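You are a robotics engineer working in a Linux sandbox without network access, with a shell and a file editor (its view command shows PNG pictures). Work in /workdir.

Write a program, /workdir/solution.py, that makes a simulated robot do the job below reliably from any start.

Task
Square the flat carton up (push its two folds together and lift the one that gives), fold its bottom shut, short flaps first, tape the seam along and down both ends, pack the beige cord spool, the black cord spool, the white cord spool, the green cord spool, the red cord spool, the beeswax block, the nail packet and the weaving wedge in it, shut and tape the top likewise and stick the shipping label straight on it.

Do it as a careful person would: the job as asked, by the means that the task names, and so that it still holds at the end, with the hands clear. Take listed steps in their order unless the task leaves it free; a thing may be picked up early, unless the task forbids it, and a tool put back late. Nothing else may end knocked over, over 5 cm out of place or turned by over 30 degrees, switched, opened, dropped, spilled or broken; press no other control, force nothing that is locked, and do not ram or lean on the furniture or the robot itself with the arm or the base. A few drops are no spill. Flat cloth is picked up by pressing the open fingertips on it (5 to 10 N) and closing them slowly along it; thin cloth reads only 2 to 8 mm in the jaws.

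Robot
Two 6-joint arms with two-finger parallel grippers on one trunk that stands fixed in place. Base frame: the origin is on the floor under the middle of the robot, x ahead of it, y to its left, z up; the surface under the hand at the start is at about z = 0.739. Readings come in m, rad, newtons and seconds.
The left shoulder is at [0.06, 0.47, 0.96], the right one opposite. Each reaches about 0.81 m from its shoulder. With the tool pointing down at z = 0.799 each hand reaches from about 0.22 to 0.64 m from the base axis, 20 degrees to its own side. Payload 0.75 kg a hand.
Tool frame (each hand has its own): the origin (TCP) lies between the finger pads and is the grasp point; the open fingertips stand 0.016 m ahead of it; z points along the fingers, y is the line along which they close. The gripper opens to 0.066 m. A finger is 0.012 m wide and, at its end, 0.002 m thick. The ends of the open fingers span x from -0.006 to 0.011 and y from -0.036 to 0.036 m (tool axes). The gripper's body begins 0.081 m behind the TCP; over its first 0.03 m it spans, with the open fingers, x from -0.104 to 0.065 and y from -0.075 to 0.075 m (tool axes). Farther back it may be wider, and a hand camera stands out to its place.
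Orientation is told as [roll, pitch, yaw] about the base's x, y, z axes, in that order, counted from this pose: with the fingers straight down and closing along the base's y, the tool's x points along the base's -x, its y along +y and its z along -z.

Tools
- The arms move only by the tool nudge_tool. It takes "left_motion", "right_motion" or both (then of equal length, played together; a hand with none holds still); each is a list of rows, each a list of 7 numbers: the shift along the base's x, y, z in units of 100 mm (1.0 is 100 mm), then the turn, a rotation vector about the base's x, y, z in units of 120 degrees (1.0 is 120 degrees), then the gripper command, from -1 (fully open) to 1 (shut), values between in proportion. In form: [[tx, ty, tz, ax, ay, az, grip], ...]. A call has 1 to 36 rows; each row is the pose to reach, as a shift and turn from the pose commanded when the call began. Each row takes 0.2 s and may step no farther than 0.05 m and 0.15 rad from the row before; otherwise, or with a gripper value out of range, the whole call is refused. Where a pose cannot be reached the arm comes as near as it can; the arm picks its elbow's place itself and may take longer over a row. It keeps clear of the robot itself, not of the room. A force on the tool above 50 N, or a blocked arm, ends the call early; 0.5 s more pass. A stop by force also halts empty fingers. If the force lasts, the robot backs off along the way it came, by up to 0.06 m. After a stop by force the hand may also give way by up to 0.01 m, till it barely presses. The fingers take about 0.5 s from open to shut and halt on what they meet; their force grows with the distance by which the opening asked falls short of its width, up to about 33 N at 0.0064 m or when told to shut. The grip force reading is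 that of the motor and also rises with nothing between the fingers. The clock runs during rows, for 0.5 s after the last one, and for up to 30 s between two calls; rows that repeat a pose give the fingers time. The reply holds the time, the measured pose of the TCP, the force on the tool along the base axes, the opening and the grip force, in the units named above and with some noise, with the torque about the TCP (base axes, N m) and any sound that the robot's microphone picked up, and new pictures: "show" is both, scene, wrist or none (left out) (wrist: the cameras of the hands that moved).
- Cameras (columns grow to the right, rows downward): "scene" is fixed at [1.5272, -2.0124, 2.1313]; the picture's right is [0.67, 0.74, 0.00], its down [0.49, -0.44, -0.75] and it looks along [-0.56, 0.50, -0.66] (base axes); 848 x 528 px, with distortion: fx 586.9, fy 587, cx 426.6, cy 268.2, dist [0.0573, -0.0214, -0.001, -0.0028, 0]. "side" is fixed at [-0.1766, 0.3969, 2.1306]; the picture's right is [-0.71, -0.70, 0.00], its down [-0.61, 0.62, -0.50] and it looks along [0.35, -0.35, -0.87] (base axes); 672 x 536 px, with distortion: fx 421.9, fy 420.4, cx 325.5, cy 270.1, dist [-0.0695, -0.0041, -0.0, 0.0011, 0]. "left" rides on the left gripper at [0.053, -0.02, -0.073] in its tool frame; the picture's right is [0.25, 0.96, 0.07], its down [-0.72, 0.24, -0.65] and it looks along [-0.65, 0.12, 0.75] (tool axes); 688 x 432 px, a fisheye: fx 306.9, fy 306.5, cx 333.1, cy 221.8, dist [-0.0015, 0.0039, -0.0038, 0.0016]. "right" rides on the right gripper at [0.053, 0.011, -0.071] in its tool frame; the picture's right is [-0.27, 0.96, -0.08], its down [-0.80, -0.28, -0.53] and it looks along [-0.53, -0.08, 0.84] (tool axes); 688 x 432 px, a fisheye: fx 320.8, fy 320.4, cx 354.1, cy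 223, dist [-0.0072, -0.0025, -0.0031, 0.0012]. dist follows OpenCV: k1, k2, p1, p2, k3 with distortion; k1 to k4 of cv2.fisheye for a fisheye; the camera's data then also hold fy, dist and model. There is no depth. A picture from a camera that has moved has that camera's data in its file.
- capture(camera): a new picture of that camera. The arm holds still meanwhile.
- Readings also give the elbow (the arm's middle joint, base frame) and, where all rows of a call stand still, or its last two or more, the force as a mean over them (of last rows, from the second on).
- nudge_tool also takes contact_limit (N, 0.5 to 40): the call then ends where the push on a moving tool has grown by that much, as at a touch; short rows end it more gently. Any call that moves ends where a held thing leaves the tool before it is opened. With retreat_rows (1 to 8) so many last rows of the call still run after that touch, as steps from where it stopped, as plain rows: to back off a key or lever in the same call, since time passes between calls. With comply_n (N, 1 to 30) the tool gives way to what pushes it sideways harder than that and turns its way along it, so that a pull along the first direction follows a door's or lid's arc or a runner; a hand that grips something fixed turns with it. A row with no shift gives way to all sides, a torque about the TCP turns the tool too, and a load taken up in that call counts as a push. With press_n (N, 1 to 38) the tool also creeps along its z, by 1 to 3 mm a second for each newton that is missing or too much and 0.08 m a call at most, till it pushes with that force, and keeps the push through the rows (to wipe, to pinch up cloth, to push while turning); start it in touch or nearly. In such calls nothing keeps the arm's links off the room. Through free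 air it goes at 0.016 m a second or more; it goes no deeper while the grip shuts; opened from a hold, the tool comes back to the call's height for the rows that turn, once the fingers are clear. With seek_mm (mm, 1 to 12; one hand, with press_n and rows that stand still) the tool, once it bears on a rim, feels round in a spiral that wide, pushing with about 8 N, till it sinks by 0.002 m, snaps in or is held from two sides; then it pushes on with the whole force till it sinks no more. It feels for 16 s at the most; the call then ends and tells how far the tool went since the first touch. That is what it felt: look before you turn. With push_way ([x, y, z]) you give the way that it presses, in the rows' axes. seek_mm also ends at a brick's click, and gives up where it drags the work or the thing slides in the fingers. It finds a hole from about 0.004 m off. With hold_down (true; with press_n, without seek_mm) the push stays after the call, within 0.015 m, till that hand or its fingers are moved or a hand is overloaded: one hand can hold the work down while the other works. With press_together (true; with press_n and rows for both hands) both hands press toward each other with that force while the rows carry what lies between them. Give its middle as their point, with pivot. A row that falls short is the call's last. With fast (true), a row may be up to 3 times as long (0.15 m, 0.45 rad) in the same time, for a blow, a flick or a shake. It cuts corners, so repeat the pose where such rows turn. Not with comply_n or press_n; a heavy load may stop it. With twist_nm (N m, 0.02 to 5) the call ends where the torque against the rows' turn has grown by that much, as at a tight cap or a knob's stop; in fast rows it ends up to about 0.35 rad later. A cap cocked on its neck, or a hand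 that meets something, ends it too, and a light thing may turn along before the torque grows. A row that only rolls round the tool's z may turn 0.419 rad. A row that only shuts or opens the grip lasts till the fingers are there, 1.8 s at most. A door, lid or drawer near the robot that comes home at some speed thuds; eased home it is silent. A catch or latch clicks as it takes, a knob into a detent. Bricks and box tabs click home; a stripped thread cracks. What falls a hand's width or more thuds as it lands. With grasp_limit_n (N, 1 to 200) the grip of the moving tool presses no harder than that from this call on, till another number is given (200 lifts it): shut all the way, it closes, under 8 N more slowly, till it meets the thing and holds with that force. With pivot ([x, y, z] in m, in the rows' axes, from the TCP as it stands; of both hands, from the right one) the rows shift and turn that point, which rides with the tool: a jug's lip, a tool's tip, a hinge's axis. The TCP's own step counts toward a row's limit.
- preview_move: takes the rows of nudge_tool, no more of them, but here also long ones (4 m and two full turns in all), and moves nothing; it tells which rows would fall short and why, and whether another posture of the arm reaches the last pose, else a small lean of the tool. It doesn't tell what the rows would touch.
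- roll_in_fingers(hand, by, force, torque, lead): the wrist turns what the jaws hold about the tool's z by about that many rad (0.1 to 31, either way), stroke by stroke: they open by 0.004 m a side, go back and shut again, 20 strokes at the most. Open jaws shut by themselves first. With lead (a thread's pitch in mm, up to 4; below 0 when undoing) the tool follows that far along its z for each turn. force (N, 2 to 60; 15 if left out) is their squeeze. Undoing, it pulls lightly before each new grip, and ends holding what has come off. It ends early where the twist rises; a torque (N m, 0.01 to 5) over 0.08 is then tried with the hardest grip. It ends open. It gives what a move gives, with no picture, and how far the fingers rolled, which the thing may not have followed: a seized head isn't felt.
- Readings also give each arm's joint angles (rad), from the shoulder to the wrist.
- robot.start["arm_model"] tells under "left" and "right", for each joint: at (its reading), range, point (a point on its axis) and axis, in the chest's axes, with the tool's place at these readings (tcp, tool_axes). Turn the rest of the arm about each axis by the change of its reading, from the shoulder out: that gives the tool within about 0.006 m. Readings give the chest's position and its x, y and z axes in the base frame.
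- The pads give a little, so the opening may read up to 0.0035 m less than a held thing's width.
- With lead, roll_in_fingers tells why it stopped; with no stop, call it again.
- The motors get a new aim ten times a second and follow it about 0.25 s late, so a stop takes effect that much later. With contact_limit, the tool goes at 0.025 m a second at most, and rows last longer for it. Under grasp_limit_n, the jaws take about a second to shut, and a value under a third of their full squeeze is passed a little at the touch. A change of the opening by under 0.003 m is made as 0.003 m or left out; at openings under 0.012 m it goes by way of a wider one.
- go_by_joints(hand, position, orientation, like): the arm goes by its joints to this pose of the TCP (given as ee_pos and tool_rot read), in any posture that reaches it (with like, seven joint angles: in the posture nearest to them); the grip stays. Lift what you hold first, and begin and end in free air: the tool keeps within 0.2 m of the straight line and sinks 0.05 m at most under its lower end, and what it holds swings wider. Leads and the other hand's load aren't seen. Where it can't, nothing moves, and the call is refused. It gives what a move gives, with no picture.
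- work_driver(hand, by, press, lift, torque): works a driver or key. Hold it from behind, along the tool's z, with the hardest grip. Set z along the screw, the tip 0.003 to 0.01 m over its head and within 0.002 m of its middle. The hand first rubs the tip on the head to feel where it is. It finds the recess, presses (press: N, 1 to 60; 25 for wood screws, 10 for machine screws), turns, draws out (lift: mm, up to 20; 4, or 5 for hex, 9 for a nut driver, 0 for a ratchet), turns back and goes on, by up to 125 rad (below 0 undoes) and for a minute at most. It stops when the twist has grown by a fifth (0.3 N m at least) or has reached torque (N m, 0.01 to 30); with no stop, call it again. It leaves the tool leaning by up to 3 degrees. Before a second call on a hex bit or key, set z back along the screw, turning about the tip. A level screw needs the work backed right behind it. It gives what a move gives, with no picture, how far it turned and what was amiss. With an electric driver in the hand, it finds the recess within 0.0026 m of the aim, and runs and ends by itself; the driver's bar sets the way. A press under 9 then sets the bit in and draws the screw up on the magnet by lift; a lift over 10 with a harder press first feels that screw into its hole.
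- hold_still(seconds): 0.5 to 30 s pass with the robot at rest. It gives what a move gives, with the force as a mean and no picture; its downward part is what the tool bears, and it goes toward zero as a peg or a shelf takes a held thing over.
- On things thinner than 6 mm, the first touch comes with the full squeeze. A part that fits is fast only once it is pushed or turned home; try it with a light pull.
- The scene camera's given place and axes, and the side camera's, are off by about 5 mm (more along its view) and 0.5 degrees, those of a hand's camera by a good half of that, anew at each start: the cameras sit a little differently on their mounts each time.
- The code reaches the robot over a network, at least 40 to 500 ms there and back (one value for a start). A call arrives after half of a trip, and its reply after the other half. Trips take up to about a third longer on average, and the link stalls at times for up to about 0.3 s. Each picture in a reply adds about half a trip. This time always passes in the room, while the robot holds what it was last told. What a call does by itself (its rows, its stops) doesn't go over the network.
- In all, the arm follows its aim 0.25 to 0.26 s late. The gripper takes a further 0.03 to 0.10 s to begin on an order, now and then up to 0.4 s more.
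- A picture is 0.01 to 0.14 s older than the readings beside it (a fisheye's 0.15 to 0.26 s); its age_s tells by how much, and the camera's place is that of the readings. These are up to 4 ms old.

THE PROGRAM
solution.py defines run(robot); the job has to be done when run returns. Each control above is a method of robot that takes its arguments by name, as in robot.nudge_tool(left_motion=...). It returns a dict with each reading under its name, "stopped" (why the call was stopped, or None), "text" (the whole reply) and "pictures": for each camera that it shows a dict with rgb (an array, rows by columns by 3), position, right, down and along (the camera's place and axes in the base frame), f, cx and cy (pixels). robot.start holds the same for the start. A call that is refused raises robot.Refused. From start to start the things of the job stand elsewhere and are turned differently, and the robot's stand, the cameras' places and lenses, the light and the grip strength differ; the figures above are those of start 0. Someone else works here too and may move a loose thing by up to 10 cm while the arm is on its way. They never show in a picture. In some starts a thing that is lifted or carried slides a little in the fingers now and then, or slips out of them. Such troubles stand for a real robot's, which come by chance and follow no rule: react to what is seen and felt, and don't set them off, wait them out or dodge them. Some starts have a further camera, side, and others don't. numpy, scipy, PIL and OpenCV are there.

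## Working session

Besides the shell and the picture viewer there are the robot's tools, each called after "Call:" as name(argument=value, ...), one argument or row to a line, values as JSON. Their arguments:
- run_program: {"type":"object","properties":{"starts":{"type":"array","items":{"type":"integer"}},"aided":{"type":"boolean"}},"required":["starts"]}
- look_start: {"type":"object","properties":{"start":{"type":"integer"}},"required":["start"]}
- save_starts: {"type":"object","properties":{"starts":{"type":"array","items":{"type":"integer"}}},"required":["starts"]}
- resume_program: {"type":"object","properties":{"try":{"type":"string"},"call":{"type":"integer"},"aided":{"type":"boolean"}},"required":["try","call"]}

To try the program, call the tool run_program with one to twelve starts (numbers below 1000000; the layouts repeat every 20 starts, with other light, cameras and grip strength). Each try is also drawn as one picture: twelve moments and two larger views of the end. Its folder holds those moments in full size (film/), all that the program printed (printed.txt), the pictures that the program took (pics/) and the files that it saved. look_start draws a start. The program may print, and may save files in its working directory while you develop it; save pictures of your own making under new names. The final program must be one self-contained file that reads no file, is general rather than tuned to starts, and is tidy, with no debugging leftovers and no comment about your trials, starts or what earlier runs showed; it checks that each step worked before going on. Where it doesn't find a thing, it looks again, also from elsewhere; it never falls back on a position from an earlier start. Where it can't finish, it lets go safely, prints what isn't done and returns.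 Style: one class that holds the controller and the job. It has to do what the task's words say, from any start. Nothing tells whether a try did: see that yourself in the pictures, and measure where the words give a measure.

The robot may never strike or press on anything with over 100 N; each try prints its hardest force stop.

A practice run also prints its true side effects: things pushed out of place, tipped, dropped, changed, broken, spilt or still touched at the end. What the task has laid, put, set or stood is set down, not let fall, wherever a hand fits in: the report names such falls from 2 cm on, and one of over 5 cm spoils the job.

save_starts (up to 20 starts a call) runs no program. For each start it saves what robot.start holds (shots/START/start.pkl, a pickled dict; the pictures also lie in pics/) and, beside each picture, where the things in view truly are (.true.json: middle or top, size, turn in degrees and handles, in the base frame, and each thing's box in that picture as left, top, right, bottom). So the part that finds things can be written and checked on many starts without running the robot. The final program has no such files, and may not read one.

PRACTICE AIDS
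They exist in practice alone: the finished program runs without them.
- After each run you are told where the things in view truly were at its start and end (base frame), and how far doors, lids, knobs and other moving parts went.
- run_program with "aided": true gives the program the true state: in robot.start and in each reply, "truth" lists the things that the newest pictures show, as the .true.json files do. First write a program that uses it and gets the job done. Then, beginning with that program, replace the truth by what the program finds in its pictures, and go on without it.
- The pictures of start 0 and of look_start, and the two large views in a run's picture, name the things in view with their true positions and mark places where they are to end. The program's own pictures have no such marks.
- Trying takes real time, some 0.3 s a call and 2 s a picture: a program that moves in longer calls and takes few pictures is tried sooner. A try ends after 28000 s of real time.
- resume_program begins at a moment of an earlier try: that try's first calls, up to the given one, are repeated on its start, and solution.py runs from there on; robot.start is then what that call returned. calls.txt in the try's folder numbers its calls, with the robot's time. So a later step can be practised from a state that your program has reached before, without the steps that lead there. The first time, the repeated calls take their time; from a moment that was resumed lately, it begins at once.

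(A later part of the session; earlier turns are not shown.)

View /tmp/m.png

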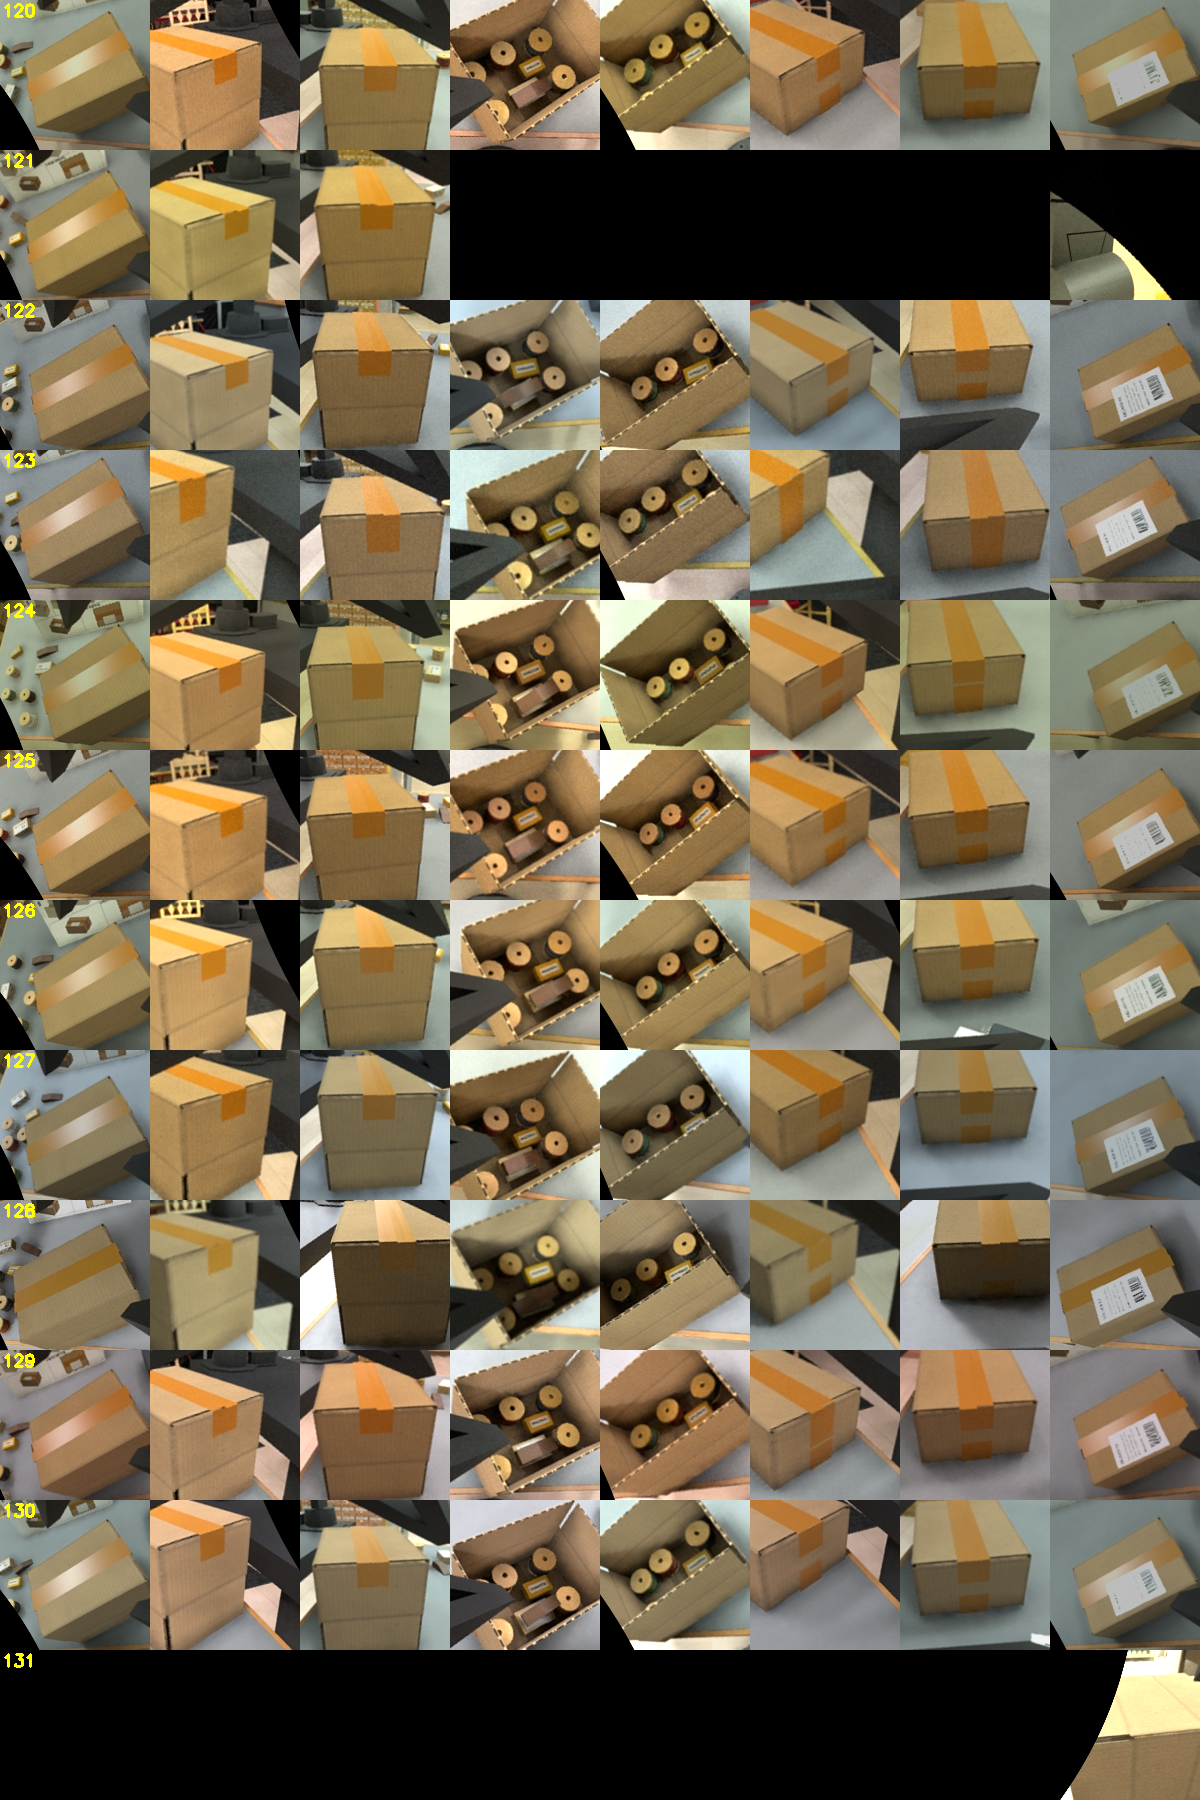

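```bash
cd /workdir && cat dev/src/00_head.py
```

```text
"""Square up a flat carton, tape its bottom, pack it, tape its top and label it."""
import re
from collections import namedtuple
from contextlib import suppress
from functools import partial
from itertools import product

import cv2
import numpy as np
from scipy.interpolate import interp1d
from scipy.optimize import linear_sum_assignment
from scipy.spatial.transform import Rotation

X, Y, Z = np.eye(3)
DOWN = np.diag([-1.0, 1.0, -1.0])
HANDS = ("left", "right")
SIDE = {"left": 1, "right": -1}
ATTEMPTS = 4

# The arms: link lengths, the upper arm's crank, and the joints' stiffness, sag, friction lag and longest stride.
JOINTS = [0, 1, 3, 4, 5, 6]
UPPER_ARM, FOREARM, HAND, CRANK = 0.306, 0.3, 0.2, 0.1958
STIFFNESS = np.array([78, 230, 280, 56, 130, 30.0])
SAG = np.array([0, 0.0155, 0.0087, 0, 0, 0])
LAG = np.array([0.0026, 0.012, 0.008, 0.004, 0.0055, 0.003])
STRIDE = np.array([0.2, 0.2, 0.2, 0.09, 0.1, 0.2])
OPEN, FAR, REACH, MOST_GIVE = 0.066, 0.63, 0.68, 0.058
TIP, PAD = np.array([0.003, 0, 0.015]), np.array([0.003, 0, 0.008])
FINGER = np.array([[x, y, z] for xs, ys, z in (((-0.002, 0.008), (0, 0.003), 0.015), ((-0.03, 0.026), (0.008, 0.04), -0.05),
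                                               ((-0.035, 0.026), (0.006, 0.05), -0.085)) for x in xs for y in ys])
BODY = np.array([*product((-0.035, 0.02), np.linspace(-0.075, 0.075, 7), (-0.081, -0.11)),
                 *((x, y, z) for x, z in ((0.04, -0.068), (0.066, -0.068), (-0.104, -0.096)) for y in (-0.035, 0, 0.03))])

# Joint angles, the same for either arm, from which the hand's camera looks at the things.
GRID, HUES = 0.002, np.array([[0.7, 0, -0.7], [0, 0.6, 0], [0.34, -0.68, 0.34]]).T
PARK = (0, -0.3, 1.9, 0, 1.3, 0)
CARTON_LOOKS = [(1.63, 0.85, 0.61, -0.66, 1.8, 1.69), (0.69, 0.86, 0.61, 0.43, 1.59, 1.48), (1.08, 0.81, 0.66, -0.33, 1.56, -1.35),
                (1.57, 0.82, 0.93, -0.97, 1.62, -1.33), (0.36, 0.25, 1.78, 0.76, 0.99, -1.6), (0.08, 0.01, 2.22, 1.13, 1.18, -0.35),
                (1.42, 0.04, 2.22, 1.7, -0.72, 1.99), (0.39, 0.11, 2.06, -1.91, -0.74, -1.19)]
TOOL_LOOKS = [(0.8, 0.6, 1.1, -0.8, 1.5, -1.4), (0.3, 0.3, 1.3, 0, 1.3, 0.3), (0.2, 0, 1.8, 0, 1.3, 0.2), (0.1, -0.2, 2, 0, 1.5, 0.1)]
GOODS_LOOKS = [(-0.7, -0.2, 2, 0.5, 1.2, -2.3), (0.6, 0.4, 1.2, -0.7, 1.4, -2.5), (0.3, -0.1, 1.8, 0, 1.45, 0.3),
               (0.3, -0.4, 2, 0.4, 1.4, 1.7), (-0.1, 0.2, 1.3, 0.6, 1.7, 1.3), (-0.1, -0.1, 1.6, 0.5, 1.3, 2.4)]
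BOX_LOOKS = [(0.8, -0.4, 1.8, 0.4, 1, 1.5), (0.2, 0, 1.6, 1.2, 1.3, 1.9)]
WALL_LOOK = (0, 0, 2.1, 1.3, 0.7, 2.5)
TOOL_AREA, GOODS_AREA = ((0.25, 0.78), (-0.6, -0.16)), ((0.24, 0.8), (0.13, 0.62))
FURNITURE = (("table", 0, 0), ("leaflet", 0.79, 0.12), ("stand", 0, 0))

# The carton: half its inner length and width, its board, and its flaps.
HALF_LONG, HALF_SHORT, BOARD, FLAP = 0.12, 0.085, 0.0037, 0.086
WALL, HINGE_STEP, LABEL_ACROSS = 0.101, 0.0045, -0.04

# Where the carton is worked on: the lying tube's right edge; then the standing carton's middle and the direction of its seam.
TUBE_PLACE = (0.39, -0.16)
FOLDING_PLACE, TURNING_PLACE, PACKING_PLACE = ((0.38, -0.02), 118), ((0.388, -0.015), 108), ((0.365, 0.055), 118)
TAPING_PLACES = {"bottom": ((0.39, 0), 145), "top": ((0.38, 0.038), 148)}

# The tape gun, from the point where it is held: x toward the roller, y the way it is drawn, z along the roller.
ROLLER, ROLLER_RADIUS = np.array([0.183, 0.0375, 0]), 0.012
ROLL, ROLL_RADIUS, HUB_RADIUS, HALF_TAPE = np.array([0.075, -0.029, 0]), 0.056, 0.0378, 0.024
TAPE_START, SEATING_TURN, ROLLER_DRIFT = (-0.166, 0.04, -25), -16, 0.0025
GUN_NOSE, GUN_LOAD = np.array([0.181, 0.048, 0.03]), (4.5, np.array([0.065, -0.01, 0]))

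# A handle that twists in the jaws pries them apart: by how much, for how many degrees.
PRYING = (0, 0.003, 0.008, 0.013), (0, 12, 25, 37)

# Where the goods go: along and across the seam, the good that bears this one, and the hand's lean between the flaps.
SLOTS = {"beige cord spool": (-0.08, -0.039, None, -36), "black cord spool": (-0.08, 0.039, None, -36),
         "white cord spool": (0.086, -0.039, None, 27), "green cord spool": (0.086, 0.039, None, 27),
         "red cord spool": (0.02, 0.04, None, 0), "beeswax block": (-0.035, 0.005, None, -18),
         "nail packet": (0.003, -0.04, None, -7), "weaving wedge": (0.002, -0.041, "nail packet", -7)}

# How the goods are taken: the jaws' opening, the pads' height over the table, and the squeeze.
Grasp = namedtuple("Grasp", "gap height squeeze")
GRASPS = {"spool": Grasp(OPEN, 0.026, 20), "block": Grasp(0.056, 0.014, 10), "packet": Grasp(OPEN, 0.016, 5), "wedge": Grasp(0.049, 0.011, 16)}

# A way point: the tool's point `at` comes to `point`, and pushes there with the force `push`.
Step = namedtuple("Step", "point R at gap push", defaults=(TIP, None, 0 * Z))
View = namedtuple("View", "hand q eye axes lens colour")
Thing = namedtuple("Thing", "kind foot azimuth match")

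# How things look from above: size and colour, those of a patch in the middle, and the colour around (log ratios to the table's).
Look = namedtuple("Look", "length width height colour patch patch_colour around", defaults=(0, (0, 0), 0, -0.22))
LOOKS = {"spool": Look(0.052, 0.052, 0.043, (0.34, 0.18, -0.12), (0.009, 0.009), (-0.7, -1.1, -1.6)),
         "block": Look(0.06, 0.036, 0.024, (0.3, 0.12, -0.65), (0.044, 0.017), (0.25, 0.24, 0.2)),
         "packet": Look(0.076, 0.045, 0.03, (0.3, 0.17, -0.05), (0.062, 0.032), (0.37, 0.37, 0.37)),
         "wedge": Look(0.091, 0.033, 0.018, (-0.45, -0.7, -0.9)),
         "handle": Look(0.126, 0.025, 0.04, (0.15, -0.8, -0.85)),
         "label": Look(0.114, 0.076, 0.075, (0.3, 0.3, 0.3), around=-0.5),
         "feeder": Look(0.12, 0.12, 0.075), "roll": Look(0.112, 0.112, 0.058),
         "flat": Look(0.273, 0.414, 0.014), "tube": Look(0.273, 0.29, 0.18), "carton": Look(0.25, 0.18, 0.3),
         "table": Look(2, 2, 0), "stand": Look(0.4, 1.4, 0.1), "leaflet": Look(0.2, 0.6, 0.35)}
ROUND = ("spool", "roll")

# The cords' colours, as log ratios to the wood of their spools.
CORDS = {"beige cord spool": (-0.68, -0.7, -0.62), "black cord spool": (-1.55, -1.38, -1.1), "white cord spool": (-0.38, -0.25, 0),
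         "green cord spool": (-1.22, -0.9, -0.88), "red cord spool": (-0.84, -1.25, -1.05)}


class Trouble(Exception):
    """A step of the job did not work."""


def unit(v):
    v = np.asarray(v, float)
    return v / np.linalg.norm(v, axis=-1, keepdims=True)


def norm(v):
    return np.linalg.norm(v, axis=-1)


def exp_rot(w):
    return cv2.Rodrigues(np.asarray(w, float))[0]


def log_rot(R):
    return Rotation.from_matrix(R).as_rotvec()


def rot(axis, degrees):
    return exp_rot(unit(axis) * np.radians(degrees))


def tool_axes(z, y):
    """Tool axes with the fingers along z, closing as nearly along y as they can."""
    z = unit(z)
    y = unit(y - z * np.dot(y, z))
    return np.stack([np.cross(y, z), y, z], 1)


def heading(azimuth):
    return rot(Z, azimuth) @ X


def pointing(azimuth, pitch, roll=0):
    """Tool axes with the fingers toward azimuth and pitch degrees down; with no roll the camera is underneath."""
    return rot(Z, azimuth) @ rot(Y, 90 + pitch) @ rot(Z, roll)


def fingertip(side, gap=OPEN):
    return TIP + side * (gap / 2 + 0.001) * Y


def hand_points(step):
    """Points all over the hand at a step."""
    finger = np.linspace(FINGER[:4], FINGER[4:8], 6).reshape(-1, 3) * [1, 0.7, 1] + step.gap / 2 * Y
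    return step.point + (np.r_[finger, finger * [1, -1, 1], BODY] - step.at) @ step.R.T


def distances(points, things):
    """How far each of the points is from the nearest of the things; below zero if it is inside one."""
    least = np.ones(points.shape[:-1])
    for thing in things:
        length, width, height = LOOKS[thing.kind][:3]
        local = np.abs((points - thing.foot) @ rot(Z, thing.azimuth))
        beside = norm(local[..., :2]) - length / 2 if thing.kind in ROUND else (local[..., :2] - [length / 2, width / 2]).max(-1)
        least = np.minimum(least, np.maximum(beside, local[..., 2] - height - 0.002))
    return least


def clearance(points, things):
    return distances(points, things).min()


def warmth(colour):
    return (colour[..., 0] - colour[..., 2]) / (colour[..., 0] + colour[..., 2] + 20)


def redness(colour):
    return (colour @ [1, -2, 1]) / (colour.sum(-1) + 30)


def whiteness(colour):
    return colour.min(-1) / 255


def sample(image, pixels):
    """The picture's values between its pixels; NaN outside of it."""
    found = cv2.remap(image, pixels.reshape(-1, pixels.shape[-2], 2).astype(np.float32), None, cv2.INTER_LINEAR,
                      borderValue=[np.nan] * 4)
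    return found.reshape(pixels.shape[:-1] + image.shape[2:])


def through_lens(lens, rays):
    """The fisheye's pixels for rays in the camera's axes."""
    radius = norm(rays[..., :2]) + 1e-9
    angle = np.arctan2(radius, rays[..., 2])
    scale = angle * np.polyval([*lens["dist"][::-1], 1], np.minimum(angle, 1.4) ** 2) / radius
    return rays[..., :2] * scale[..., None] * [lens["f"], lens["fy"]] + [lens["cx"], lens["cy"]]


def template(kind, azimuth):
    """A thing's look on the grid of the views from above, and how much each cell counts."""
    look = LOOKS[kind]
    cells = GRID * np.arange(-40, 41)
    local = np.abs(np.stack(np.meshgrid(cells, cells, indexing="ij"), -1) @ rot(Z, azimuth)[:2, :2])
    body, patch = (norm(local) - size[0] / 2 if kind in ROUND else (local - np.array(size) / 2).max(-1)
                   for size in (look[:2], look.patch))
    picture = np.where(patch[..., None] < 0, look.patch_colour, np.where(body[..., None] < 0, look.colour, look.around))
    return cv2.GaussianBlur(np.float32(picture @ HUES), (0, 0), 0.8), np.float32(body < 0.01)


def outlines(polygons, count=32):
    """Points round each of the polygons."""
    polygons = np.asarray(polygons, float)
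    corner, share = np.divmod((np.arange(count) + 0.5) * polygons.shape[1] / count, 1)
    corner = corner.astype(int)
    return polygons[:, corner - 1] * (1 - share[:, None]) + polygons[:, corner] * share[:, None]


def carton_faces(corner, upper, lower):
    """Both faces of the walls and flaps about the middle of the upper hinges, by the walls' angle and the flaps' angles."""
    across = HALF_SHORT * heading(corner)
    corners = [HALF_LONG * X - across, HALF_LONG * X + across, across - HALF_LONG * X, -across - HALF_LONG * X]
    faces = []
    for k, (a, b) in enumerate(zip(corners, corners[1:] + corners)):
        along, step = unit(b - a), HINGE_STEP * (k % 2 == 0)
        out = np.array([along[1], -along[0], 0])
        panels = [(a - step * Z, b - step * Z, (2 * step - WALL) * Z, out)]
        for hinge, up, angle in ((-step * Z, Z, upper[k]), ((step - WALL) * Z, -Z, lower[k])):
            cos, sin = np.cos(np.radians(angle)), np.sin(np.radians(angle))
            panels.append((a + hinge + 0.0033 * along, b + hinge - 0.0033 * along, FLAP * (cos * up - sin * out), cos * out + sin * up))
        faces += [np.array([p, q, q + way, p + way]) + depth * normal for p, q, way, normal in panels for depth in (0, BOARD)]
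    return outlines(faces)


def gun_faces():
    """The tape gun's red parts: the faces of its handle and the hub of its roll."""
    corners = np.array(list(product((-0.111, 0.015), (-0.0102, 0.0102), (-0.015, 0.015))))
    handle = corners[[[0, 1, 3, 2], [4, 5, 7, 6], [0, 1, 5, 4], [2, 3, 7, 6], [0, 2, 6, 4], [1, 3, 7, 5]]]
    hub = [[ROLL - HALF_TAPE * Z + HUB_RADIUS * heading(first + angle) for angle in range(0, 360, 5)] for first in (0, 3, 6, 9)]
    return np.r_[outlines(handle), outlines(hub)]


def tape_faces():
    """The tape gun's brown parts: the tape round its roller and its roll."""
    return outlines([[centre + radius * heading(angle + turn) + side * HALF_TAPE * Z for turn, side in ((0, -1), (0, 1), (30, 1), (30, -1))]
                     for centre, radius in ((ROLLER, ROLLER_RADIUS), (ROLL, ROLL_RADIUS)) for angle in range(0, 360, 30)])


def kind_of(name):
    return name.split()[-1]


class Box(namedtuple("Box", "rim azimuth")):
    """The standing carton: the middle of its upper hinges, and the direction of its seam."""

    @property
    def s(self):
        return heading(self.azimuth)

    @property
    def n(self):
        return heading(self.azimuth - 90)

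    def point(self, along=0.0, across=0.0, up=0.0):
        return self.rim + along * self.s + across * self.n + up * Z

    def on_flap(self, side, angle, radius, lift=0.004):
        """A point over the flap of the wall that faces `side`, with the flap folded in by `angle`."""
        hinge = self.rim + (HALF_LONG * side - HINGE_STEP * Z if abs(side @ self.s) > 0.5 else HALF_SHORT * side)
        return hinge + rot(np.cross(side, Z), angle) @ (radius * Z + lift * side)
```

```bash
cd /workdir && cat dev/src/10_arm.py
```

```text
class CartonPacker:
    def __init__(self, robot):
        self.robot = robot
        self.reading = robot.start
        self.table, self.flat, self.box, self.flaps = 0.739, None, None, np.zeros(2)
        self.box_views, self.seen_at = [], None
        self.opening, self.failures = 2, 0
        self.tools, self.goods, self.goods_in_doubt = [], {}, True
        self.held, self.packed = None, []
        self.has_gun, self.gun, self.gun_home = False, np.zeros(6), None
        self.seated_gap, self.twist_way = OPEN, 0
        self.taping, self.taped, self.sounds = False, False, ""
        self.set_up_arms(robot.start)

    # ------------------------------------------------------------------ kinematics

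    def set_up_arms(self, start):
        model = start["arm_model"]
        self.shoulder = {h: np.array(model[h]["point"][1]) + start["chest position"] for h in HANDS}
        self.range = {h: np.array(model[h]["range"])[JOINTS] for h in HANDS}
        self.offset = {h: np.zeros(6) for h in HANDS}
        self.mount = {h: np.zeros(6) for h in HANDS}
        self.aim = {h: self.joints(h) for h in HANDS}
        self.sent = dict(self.aim)
        self.trim = {h: np.zeros(6) for h in HANDS}
        self.lead = {h: np.zeros(6) for h in HANDS}
        self.push = {h: 0 * Z for h in HANDS}
        self.at = {h: TIP for h in HANDS}
        self.gap = {h: OPEN for h in HANDS}
        self.load = {h: (0.0, 0 * Z) for h in HANDS}
        self.adrift = {h: 0.0 for h in HANDS}

    def joints(self, hand):
        return np.array(self.reading[hand + "_joint angles"])[JOINTS] + self.offset[hand]

    def chain(self, hand, q):
        """TCP, tool axes, and a point on and the direction of each joint's axis."""
        mirror = -SIDE[hand]
        waist = exp_rot(mirror * q[0] * Z)
        forearm = waist @ exp_rot((q[1] + q[2]) * Y) @ exp_rot(mirror * q[3] * Z)
        R = forearm @ exp_rot(q[4] * Y) @ exp_rot(mirror * q[5] * Z)
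        shoulder = self.shoulder[hand]
        elbow = shoulder + UPPER_ARM * waist @ [np.sin(q[1] + CRANK), 0, np.cos(q[1] + CRANK)]
        wrist = elbow + FOREARM * forearm[:, 2]
        axes = [mirror * Z, waist[:, 1], waist[:, 1], mirror * forearm[:, 2], forearm[:, 1], mirror * R[:, 2]]
        return wrist + HAND * R[:, 2], R, np.array([shoulder, shoulder, elbow, wrist, wrist, wrist]), np.array(axes)

    def solve(self, hand, p, R, bend):
        """Joint angles for a pose with the wrist bent the given way, or None."""
        mirror = -SIDE[hand]
        d = p - HAND * R[:, 2] - self.shoulder[hand]
        span = norm(d)
        if not 0.1 < span < UPPER_ARM + FOREARM - 0.005:
            return None
        turn = np.arctan2(d[1], d[0])
        slope = np.arccos(d[2] / span)
        upper = slope - np.arccos((UPPER_ARM ** 2 + span ** 2 - FOREARM ** 2) / (2 * UPPER_ARM * span))
        fore = slope + np.arccos((FOREARM ** 2 + span ** 2 - UPPER_ARM ** 2) / (2 * FOREARM * span))
        W = (exp_rot(turn * Z) @ exp_rot(fore * Y)).T @ R
        q = np.array([mirror * turn, upper - CRANK, fore - upper + CRANK,
                      mirror * np.arctan2(bend * W[1, 2], bend * W[0, 2]), bend * np.arccos(min(W[2, 2], 1)),
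                      mirror * np.arctan2(bend * W[2, 1], -bend * W[2, 0])])
        low, high = self.range[hand].T + self.offset[hand]
        return q if np.all((low + 0.02 < q) & (q < high - 0.02)) else None

    def pose(self, hand):
        return self.chain(hand, self.joints(hand))[:2]

    def here(self, hand, shift=0 * Z, **changes):
        """The step that the hand was last sent to, shifted."""
        p, R = self.chain(hand, self.aim[hand])[:2]
        return Step(p + R @ self.at[hand] + shift, R, self.at[hand])._replace(**changes)

    def about_waist(self, hand, step, degrees):
        """A step turned outward by the arm's first joint alone, which keeps its height exactly."""
        turn = rot(Z, SIDE[hand] * degrees)
        return step._replace(point=self.shoulder[hand] + turn @ (step.point - self.shoulder[hand]), R=turn @ step.R)

    def nearest(self, hand, p, R, q):
        """The joint angles for a pose that lie nearest to q."""
        found = [x for x in (self.solve(hand, p, R, bend) for bend in (1, -1)) if x is not None]
        if not found:
            raise Trouble(f"the {hand} arm cannot reach {np.round(p, 3)}")
        return min(found, key=lambda x: np.abs(x - q).max())

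    def shifted(self, hand, q, at, point):
        """Joint angles with the wrist as in q that bring the tool's point `at` to `point`."""
        for _ in range(3):
            p, R, points, axes = self.chain(hand, q)
            rates = np.cross(axes[:3], p + R @ at - points[:3])
            q = q + np.pad(np.linalg.lstsq(rates.T, point - p - R @ at, rcond=0.06)[0], (0, 3))
        return q

    def line(self, hand, q, step):
        """Joint angles along the straight way from q to a step; past a straight wrist, its joints turn evenly."""
        p, R = self.chain(hand, q)[:2]
        start, turn, way = p + R @ step.at, log_rot(step.R @ R.T), [q]
        for k in np.linspace(0, 1, self.rows_needed(hand, q, step, 0.1, 0.5) + 1)[1:]:
            turned = exp_rot(k * turn) @ R
            way.append(self.nearest(hand, start + k * (step.point - start) - turned @ step.at, turned, way[-1]))
        way, end = np.array(way), self.nearest(hand, step.point - step.R @ step.at, step.R, q)
        if np.abs(way[:, 4]).min() < 0.2 and np.abs(end - q)[3:].max() < 1.8:
            return np.array([self.shifted(hand, q + k * (end - q), step.at, start + k * (step.point - start)) for k in np.linspace(0, 1, 13)])
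        if np.abs(np.diff(way, axis=0)).max() > 0.8:
            raise Trouble(f"the {hand} wrist cannot follow the way to {np.round(step.point, 3)}")
        return way

    def rows_needed(self, hand, q, step, speed, spin):
        p, R = self.chain(hand, q)[:2]
        return int(max(norm(step.point - p - R @ step.at) / (0.2 * speed), norm(step.point - step.R @ step.at - p) / 0.03,
                       norm(log_rot(step.R @ R.T)) / (0.2 * spin)) + 1)

    def strides(self, hand, line):
        """The rows that the joints need for a line; stretched out under a load, the shoulder lifts only slowly."""
        lift = -np.diff(np.maximum(line[:, 1], 0.4)).min() * (len(line) - 1) if self.load[hand][0] else 0
        return max(*np.abs(np.diff(line, axis=0)).sum(0) / STRIDE, lift / 0.014) + 1

    def posture(self, hand, steps, bends=(1, -1)):
        """Joint angles for the first step from which the arm follows all the others with the least travel."""
        found = []
        for bend in bends:
            way = [self.aim[hand], self.solve(hand, steps[0].point - steps[0].R @ steps[0].at, steps[0].R, bend)]
            if way[1] is None:
                continue
            try:
                for step in steps[1:]:
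                    way.extend(self.line(hand, way[-1], step))
            except Trouble:
                continue
            found.append((np.abs(np.diff(way[1:], axis=0)).sum() + 0.5 * np.abs(way[1] - way[0]).sum(), way[1]))
        if not found:
            raise Trouble(f"the {hand} arm has no posture for the way from {np.round(steps[0].point, 3)}")
        return min(found, key=lambda choice: choice[0])[1]

    # ------------------------------------------------------------------ motion

    def command(self, hand, q):
        """The pose to ask for, so that the soft joints come to q against friction, load and push."""
        p, R, points, axes = self.chain(hand, q)
        weight, centre = self.load[hand]
        torque = np.cross(axes, p + R @ self.at[hand] - points) @ self.push[hand]
        torque /= max(1, norm(self.chain(hand, q + torque / STIFFNESS)[0] - p) / MOST_GIVE)
        torque += np.cross(axes, p + R @ centre - points)[:, 2] * weight
        self.lead[hand] = np.clip(self.lead[hand] + 3 * (q - self.aim[hand]), -LAG, LAG)
        self.aim[hand] = q
        self.sent[hand] = np.clip(q - self.offset[hand] + self.trim[hand] + self.lead[hand] - SAG + torque / STIFFNESS,
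                                  *self.range[hand].T)
        return self.chain(hand, self.sent[hand])[:2]

    def play(self, ways, slack=0.01, **options):
        """Play rows of (joint angles, gap, push, point of push) for one hand or both, which may fall short by the slack."""
        for first in range(0, max(map(len, ways.values())), 36):
            motions = {}
            for hand, way in ways.items():
                p0, R0 = self.chain(hand, self.sent[hand])[:2]
                rows = motions[hand + "_motion"] = []
                for q, self.gap[hand], self.push[hand], self.at[hand] in way[first:first + 36]:
                    p, R = self.command(hand, q)
                    rows.append([*(p - p0) * 10, *log_rot(R @ R0.T) / np.radians(120), 1 - 2 * self.gap[hand] / OPEN])
            strides = np.concatenate([np.diff(rows, axis=0, prepend=0) for rows in motions.values()])
            fast = bool(norm(strides[:, :3]).max() > 0.49 or norm(strides[:, 3:6]).max() > 0.071)
            self.reading = self.robot.nudge_tool(**motions, **options, fast=fast)
            self.sounds += self.reading["text"].partition("heard:")[2].partition("\n")[0]
            for hand, metres, radians in re.findall(r"(left|right) hand out of reach(?:.*short by (\S+) m and (\S+))?", self.reading["text"]):
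                self.adrift[hand] += float(metres or 1) + HAND * float(radians or 0)
            if self.reading["stopped"] or "out of reach" in self.reading["text"] and max(self.adrift[hand] for hand in ways) > slack:
                for hand in ways:
                    self.aim[hand], self.trim[hand], self.push[hand] = self.joints(hand), np.zeros(6), 0 * Z
                    self.sent[hand] = self.aim[hand] - self.offset[hand]
                raise Trouble(self.reading["stopped"] or "a move fell short")

    def move(self, left=None, right=None, speed=0.05, spin=0.5, hold=0, **options):
        """Straight moves through steps; the hands reach steps of the same number together."""
        steps = {h: s if isinstance(s, list) else [s] for h, s in zip(HANDS, (left, right)) if s is not None}
        ways = {h: [(self.aim[h], self.gap[h], self.push[h], self.at[h])] for h in steps}
        for k in range(max(map(len, steps.values()))):
            goals = {h: s[min(k, len(s) - 1)] for h, s in steps.items()}
            lines = {h: self.line(h, ways[h][-1][0], s) for h, s in goals.items()}
            rows = int(max(max(self.rows_needed(h, lines[h][0], s, speed, spin), norm(s.push - ways[h][-1][2]) / 3 + 1,
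                               self.strides(h, lines[h])) for h, s in goals.items()))
            for hand, step in goals.items():
                _, gap, push, _ = ways[hand][-1]
                along = interp1d(np.linspace(0, 1, len(lines[hand])), lines[hand], axis=0)
                ways[hand] += [(along(k), gap if step.gap is None else step.gap, push + k * (step.push - push), step.at)
                               for k in np.linspace(0, 1, rows + 1)[1:]]
        self.play({h: way[1:] + way[-1:] * hold for h, way in ways.items()}, **options)

    def hop(self, hand, q):
        """A short move by the joints, if the arm agrees to it, after which the commanded pose is known exactly."""
        before, self.trim[hand], self.push[hand] = self.sent[hand], np.zeros(6), 0 * Z
        p, R = self.command(hand, q)
        try:
            self.reading = self.robot.go_by_joints(hand=hand, position=list(p), like=list(np.insert(self.sent[hand], 2, 0)),
                                                   orientation=list(Rotation.from_matrix(R @ DOWN).as_euler("xyz")))
            self.adrift[hand] = 0.0
        except self.robot.Refused:
            self.sent[hand] = before; log('HOP REFUSED')

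    def park(self, hand):
        if not np.allclose(self.aim[hand], PARK):
            self.swing(hand, np.array(PARK))
            self.hop(hand, self.aim[hand])

    def swing(self, hand, q):
        """Move all joints evenly to q, with the shoulder raised on the way as far as it takes to clear the things."""
        def way(lift, rows):
            return [start + k * (q - start) - lift * np.sin(np.pi * k) * np.eye(6)[1] for k in np.linspace(0, 1, rows + 1)]

        def room(lift):
            steps = [Step(*self.chain(hand, angles)[:2], 0 * Z, self.gap[hand]) for angles in way(lift, 16)]
            return sum(min(clearance(hand_points(step), self.obstacles()), 0.025) for step in steps) - 0.01 * lift

        start, self.trim[hand] = self.aim[hand], np.zeros(6)
        lift = max((0, 0.1, 0.2, 0.35, 0.5), key=room)
        poses = [self.chain(hand, angles) for angles in way(lift, 10)]
        paces = [max(norm(a[0] - b[0]) / 0.035, norm(log_rot(a[1] @ b[1].T)) / 0.11) for a, b in zip(poses, poses[1:])]
        rows = int(max(10 * max(paces), *np.abs(q - start) / STRIDE) + 1)
        self.play({hand: [(angles, self.gap[hand], 0 * Z, self.at[hand]) for angles in way(lift, rows)[1:]]}, slack=0.03)
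        if self.adrift[hand]:
            self.hop(hand, q)

    def ready(self, hand, steps, bends=(1, -1)):
        """Swing through free air to the first of the steps."""
        self.at[hand] = steps[0].at
        if steps[0].gap is not None:
            self.gap[hand] = steps[0].gap
        self.swing(hand, self.posture(hand, steps, bends))

    def ready_both(self, pairs):
        for k, hand in enumerate(HANDS):
            self.ready(hand, [pair[k] for pair in pairs])

    def both(self, pairs, **options):
        self.move(left=[pair[0] for pair in pairs], right=[pair[1] for pair in pairs], **options)

    def level(self, hand):
        """Take out, by the shoulder, the error in height that friction has left."""
        for _ in range(12):
            error = self.miss(hand)[2]
            if abs(error) < 0.0008:
                return
            self.trim[hand] = self.trim[hand] + np.copysign(max(2 * abs(error), 0.003), error) * np.eye(6)[1]
            self.grip(hand, self.gap[hand], hold=1)

    def miss(self, hand):
        """How far the hand's working point is from where it was sent."""
        p, R = self.pose(hand)
        return p + R @ self.at[hand] - self.here(hand).point

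    def grip(self, hand, gap, hold=3, **options):
        self.play({hand: [(self.aim[hand], gap, self.push[hand], self.at[hand])] * hold}, **options)
        return self.reading[hand + "_finger_gap"]
```

```bash
cd /workdir && cat dev/src/20_vision.py
```

```text
    # ------------------------------------------------------------------ seeing

    def view(self, hand, fingers=(1, -1)):
        """A picture of the hand's camera, with NaN where the fingers or the lens's rim hide the room."""
        self.reading = self.robot.hold_still(seconds=0.6)
        lens = dict(self.robot.capture(camera=hand)["pictures"][hand])
        q = self.joints(hand) - self.offset[hand]
        p, R = self.chain(hand, q)[:2]
        eye, axes = (lens["position"] - p) @ R, R.T @ np.array([lens["right"], lens["down"], lens["along"]]).T
        colour = cv2.GaussianBlur(np.float32(lens.pop("rgb")), (0, 0), 0.7)
        rows, columns = colour.shape[:2]
        shown = cv2.circle(np.zeros((rows, columns), np.uint8), (int(lens["cx"]), int(lens["cy"])), int(0.48 * columns), 1, -1)
        for side in fingers:
            finger = (FINGER + self.reading[hand + "_finger_gap"] / 2 * Y) * [1, side, 1]
            edges = outlines(list(product(finger, finger)), 24).reshape(-1, 3)
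            cv2.fillConvexPoly(shown, cv2.convexHull(np.int32(through_lens(lens, (np.r_[finger, edges] - eye) @ axes))), 0)
        colour[cv2.erode(shown, np.ones((13, 13))) == 0] = np.nan
        return View(hand, q, eye, axes, lens, colour)

    def look(self, hand, postures):
        """Views from some postures, which move aside and upward with each failure."""
        views, self.gap[hand] = [], OPEN
        for q in postures:
            self.swing(hand, q + np.array([0.06 * np.sin(2 * self.failures), -0.025 * self.failures, 0, 0, 0, 0]))
            views.append(self.view(hand))
        return views

    def camera(self, view):
        p, R = self.chain(view.hand, view.q + self.offset[view.hand])[:2]
        return p + R @ (view.eye + self.mount[view.hand][:3]), R @ exp_rot(self.mount[view.hand][3:]) @ view.axes

    def project(self, view, points):
        eye, axes = self.camera(view)
        return through_lens(view.lens, (points - eye) @ axes)

    def from_above(self, views, area, height):
        """A grid on the table, and the colours against the table's that most of the views show at a height over it."""
        xs, ys = (np.arange(low - 0.08, high + 0.08, GRID) for low, high in area)
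        points = np.stack(np.meshgrid(xs, ys, [self.table + height], indexing="ij"), -1)[:, :, 0]
        colours = np.ma.masked_invalid([np.log(sample(view.colour, self.project(view, points)) + 8) for view in views])
        for colour in colours:
            shown = colour[::3, ::3].compressed().reshape(-1, 3)
            coolest = shown[np.argsort(shown[:, 0] - shown[:, 2])[:len(shown) // 2]]
            colour -= np.median(coolest, 0) if len(coolest) else 0
        return points - height * Z, np.float32(np.ma.median(colours, 0).filled(0) @ HUES)

    def spot(self, views, kind, area, count=1, taken=(), doubt=lambda kind, feet: 0):
        """The places in an area, apart from those taken, that look most like a kind of thing."""
        grid, picture = self.from_above(views, area, LOOKS[kind].height)
        picture[distances(grid, taken) < 0.006] = np.full(3, LOOKS[kind].around) @ HUES
        feet, azimuths = grid[40:-40, 40:-40], [0] if kind in ROUND else range(-90, 90, 5)
        matches = np.nan_to_num([[cv2.matchTemplate(picture, look, way, mask=mask) for way in (cv2.TM_CCOEFF_NORMED, cv2.TM_CCORR_NORMED)]
                                 for look, mask in (template(kind, azimuth) for azimuth in azimuths)], posinf=0, neginf=0).min(1)
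        matches -= doubt(kind, feet)
        things = []
        for _ in range(count):
            matches[:, distances(feet, [*taken, *things]) < 0.012] = -1
            turn, row, column = np.unravel_index(matches.argmax(), matches.shape)
            things.append(Thing(kind, feet[row, column], azimuths[turn], matches[turn, row, column]))
        return things

    def edges(self, image, pixels, reach):
        """Which points of the outlines lie on their silhouette, its normals there, and how far out the picture falls off."""
        inside = np.zeros(image.shape, np.float32)
        for outline in np.int32(16 * pixels):
            cv2.fillPoly(inside, [outline], 1, shift=4)
        normals = unit((np.roll(pixels, 1, 1) - np.roll(pixels, -1, 1))[..., ::-1] * [1, -1] + 1e-9)
        facing = sample(inside, pixels - 2 * normals) - sample(inside, pixels + 2 * normals) + 0 * sample(image, pixels)
        used = np.abs(facing) > 0.8
        normals = normals[used] * np.sign(facing[used])[:, None]
        if not used.any():
            return used, normals, np.zeros(0)
        steps = np.linspace(-reach, reach, 41)
        inner, outer = (sample(image, pixels[used][:, None] + normals[:, None] * (steps + side * max(1, reach / 15))[:, None])
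                        for side in (-1, 1))
        fall = np.nan_to_num(inner - outer) * (1 - 0.3 * (steps / reach) ** 2)
        return used, normals, np.where(fall.max(1) > 0.04, steps[fall.argmax(1)], np.inf)

    def fit(self, views, feature, shape, guess, spread, reach):
        """The numbers with which shape's silhouette matches the views, and the share of the silhouette that matches."""
        guess, spread = np.array(guess, float), np.array(spread, float)
        images = [np.float32(feature(view.colour)) for view in views]
        x = np.zeros(len(guess))
        for window in np.r_[np.geomspace(reach, 4, int(3 * np.log(reach)) - 1), 4]:
            drawn = []
            for change in np.r_[1e-3 * np.eye(len(x)), [0 * x]]:
                points = shape(guess + spread * (x + change))
                drawn.append([self.project(view, points) for view in views])
            slopes, misses = [], []
            for image, pixels in zip(images, np.swapaxes(drawn, 0, 1)):
                used, normals, miss = self.edges(image, pixels[-1], window)
                slopes.append(((pixels[:-1, used] - pixels[-1, used]) * normals).sum(-1).T / 1e-3)
                misses.append(miss)
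            slopes, misses = np.concatenate(slopes), np.minimum(np.concatenate(misses), 1e6)
            step = 0 * x
            for scale in (1, 0.5, 0.3):
                weighted = slopes.T / (1 + ((misses - slopes @ step) / (scale * window)) ** 2) / (4 + 0.5 * window) ** 2
                step = np.linalg.solve(weighted @ slopes + np.eye(len(x)), weighted @ misses - x)
            x += step
        shape(guess + spread * x)
        return guess + spread * x, np.sum(np.abs(misses) < 3) / (len(misses) + 10)

    def lying_carton(self, x, y, z, yaw, opening):
        """The carton on its front wall, whose middle is at x and y, opened by an angle."""
        R = rot(Z, yaw) @ np.array([Y, Z, X]).T
        faces = carton_faces(180 - opening, [0] * 4, [0] * 4) + HALF_SHORT * heading(180 - opening) + [0, BOARD, WALL / 2]
        return faces @ R.T + [x, y, z]

    def calibrate(self, views):
        """Find the flat carton, and with it the table's height and what the joints and cameras are off by."""
        def shape(x):
            for hand, errors in zip(HANDS, x[4:].reshape(2, 12)):
                self.offset[hand], self.mount[hand] = errors[:6], errors[6:]
            return self.lying_carton(*x[:4], 2)

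        spread = np.r_[0.1, 0.1, 0.01, 20, np.tile(np.repeat([0.025, 0.06, 0.004, 0.005], 3), 2)]
        found, match = self.fit(views, warmth, shape, np.r_[0.44, 0.1, 0.739, 0, np.zeros(24)], spread, 80)
        self.table = found[2]
        return found[:4], match

    def find_tools(self, views):
        """The label and the gun's handle, with the feeder and the roll of tape that belong to them."""
        label, handle = (self.spot(views, kind, TOOL_AREA)[0] for kind in ("label", "handle"))
        return [label, handle, label._replace(kind="feeder", foot=label.foot + 0.026 * heading(label.azimuth)),
                handle._replace(kind="roll", foot=handle.foot + rot(Z, handle.azimuth) @ [0.127, 0.023, 0])]

    def cord_colour(self, views, spool):
        """The colour of a spool's cord against its wood, from the views that see it from the side."""
        cords, woods = [], []
        for view in sorted(views, key=lambda view: unit(self.camera(view)[0] - spool.foot)[2]):
            toward = self.camera(view)[0] - spool.foot
            ring = np.array([rot(Z, angle) @ unit(toward * [1, 1, 0]) for angle in range(-40, 41, 10)])
            points = spool.foot + np.array([0.021 * ring + 0.013 * Z, 0.016 * ring + LOOKS["spool"].height * Z])
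            cord, wood = np.log(sample(view.colour, self.project(view, points)) + 8)
            woods.extend(wood[np.isfinite(wood[:, 0])])
            if np.isfinite(cord).all() and (not cords or norm(toward[:2]) > 0.3 * toward[2]):
                cords.append(np.median(cord, 0))
        return np.median(cords, 0) - np.median(woods, 0) if cords and woods else np.full(3, -0.8)

    def stretch(self, points):
        """How far out from the left shoulder points lie."""
        return norm((points - self.shoulder["left"])[..., :2])

    def find_goods(self, views):
        """Find the goods that are still on the table; they are likelier within reach, and near where they were last seen."""
        def doubt(kind, feet):
            before = [self.goods[name] for name in names if name in self.goods and kind_of(name) == kind]
            return 0.1 * (self.stretch(feet) > REACH) + 0.15 * bool(before) * (distances(feet, before) > 0.1)

        goods, names = {}, [name for name in SLOTS if name not in self.packed]
        for view in views if self.box else ():
            for face in np.int32(self.project(view, self.standing_carton([*self.box.rim[:2], self.box.azimuth, 90, 0, 0, 0, 0]))):
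                cv2.fillPoly(view.colour, [face], [np.nan] * 3)
        cords = [name for name in names if name in CORDS]
        if cords:
            spools = self.spot(views, "spool", GOODS_AREA, len(cords), self.carton(), doubt)
            misfit = [norm((self.cord_colour(views, spool) - [CORDS[name] for name in cords]) @ HUES * [1, 0.4, 2]) ** 2 for spool in spools]
            goods = {cords[k]: spool for spool, k in zip(spools, linear_sum_assignment(misfit)[1])}
        for name in names[len(cords):]:
            goods[name], = self.spot(views, kind_of(name), GOODS_AREA, 1, [*self.carton(), *goods.values()], doubt)
        self.goods, self.goods_in_doubt = goods, False

    def survey(self):
        views = {}
        for hand in HANDS:
            self.hop(hand, self.aim[hand])
        self.park("left")
        for hand, further in (("right", TOOL_LOOKS), ("left", GOODS_LOOKS)):
            views[hand] = self.look(hand, CARTON_LOOKS), self.look(hand, further)
            self.park(hand)
        self.flat, match = self.calibrate(views["left"][0] + views["right"][0]); log('cal', self.flat, match)
        self.aim = {hand: self.joints(hand) for hand in HANDS}
        if match < 0.55:
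            raise Trouble("the flat carton is not to be seen")
        self.tools = self.find_tools(views["right"][1])
        self.find_goods(views["left"][1])

    def bottom_is_up(self):
        return self.box.rim[2] > self.table + WALL + FLAP / 2

    def standing_carton(self, x):
        """The standing carton, by its place, its seam's direction, its walls' angle and its upper flaps' angles."""
        lower = 0 if self.bottom_is_up() else 90
        return carton_faces(x[3], x[4:], [lower] * 4) @ rot(Z, x[2]).T + [*x[:2], self.box.rim[2]]

    def fit_box(self, views):
        """The standing carton's numbers and match, sought where it last stood and, failing that, all round there."""
        spread, fits = [0.05, 0.05, 15, 8] + [15] * 4, []
        for shift in (0 * Z, *(0.09 * heading(azimuth) for azimuth in range(0, 360, 60))):
            guess = [*(self.box.rim + shift)[:2], self.box.azimuth, 90]
            fits += [self.fit(views, warmth, self.standing_carton, guess + 2 * flaps, spread, reach)
                     for flaps in ([0, 0], [75, 0], [86, 46], [90, 90]) for reach in (25, 70)]
            if max(match for _, match in fits) > 0.6:
                break
        return max(fits, key=lambda choice: choice[1])

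    def find_box(self, hands=HANDS):
        """Find the standing carton, and how far its upper long flaps are folded."""
        views = [view for hand in hands for view in self.look(hand, BOX_LOOKS)]
        found, match = self.fit_box(views); log('box', found.round(3).tolist(), round(match, 2)); self.dbg()
        if match < 0.4:
            raise Trouble("the carton is not to be seen")
        self.box, self.flaps = Box(np.array([*found[:2], self.box.rim[2]]), found[2]), found[5::2]
        self.box_views, self.seen_at = views, self.reading["time"]

    def carton(self):
        """The room that the carton takes, as a list of things."""
        if self.box:
            top = FLAP * np.cos(np.radians(self.flaps.min()))
            return [Thing("carton", self.box.point(up=top - LOOKS["carton"].height), self.box.azimuth, 1)]
        if self.flat is None:
            return []
        middle = self.flat[:3] - HALF_SHORT * heading(self.opening)[0] * heading(self.flat[3] + 90)
        return [Thing("tube" if self.opening > 25 else "flat", middle, self.flat[3], 1)]

    def obstacles(self):
        furniture = [Thing(kind, np.array([x, y, self.table]), 0, 1) for kind, x, y in FURNITURE]
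        return furniture + self.tools + [*self.goods.values()] + self.carton()
```

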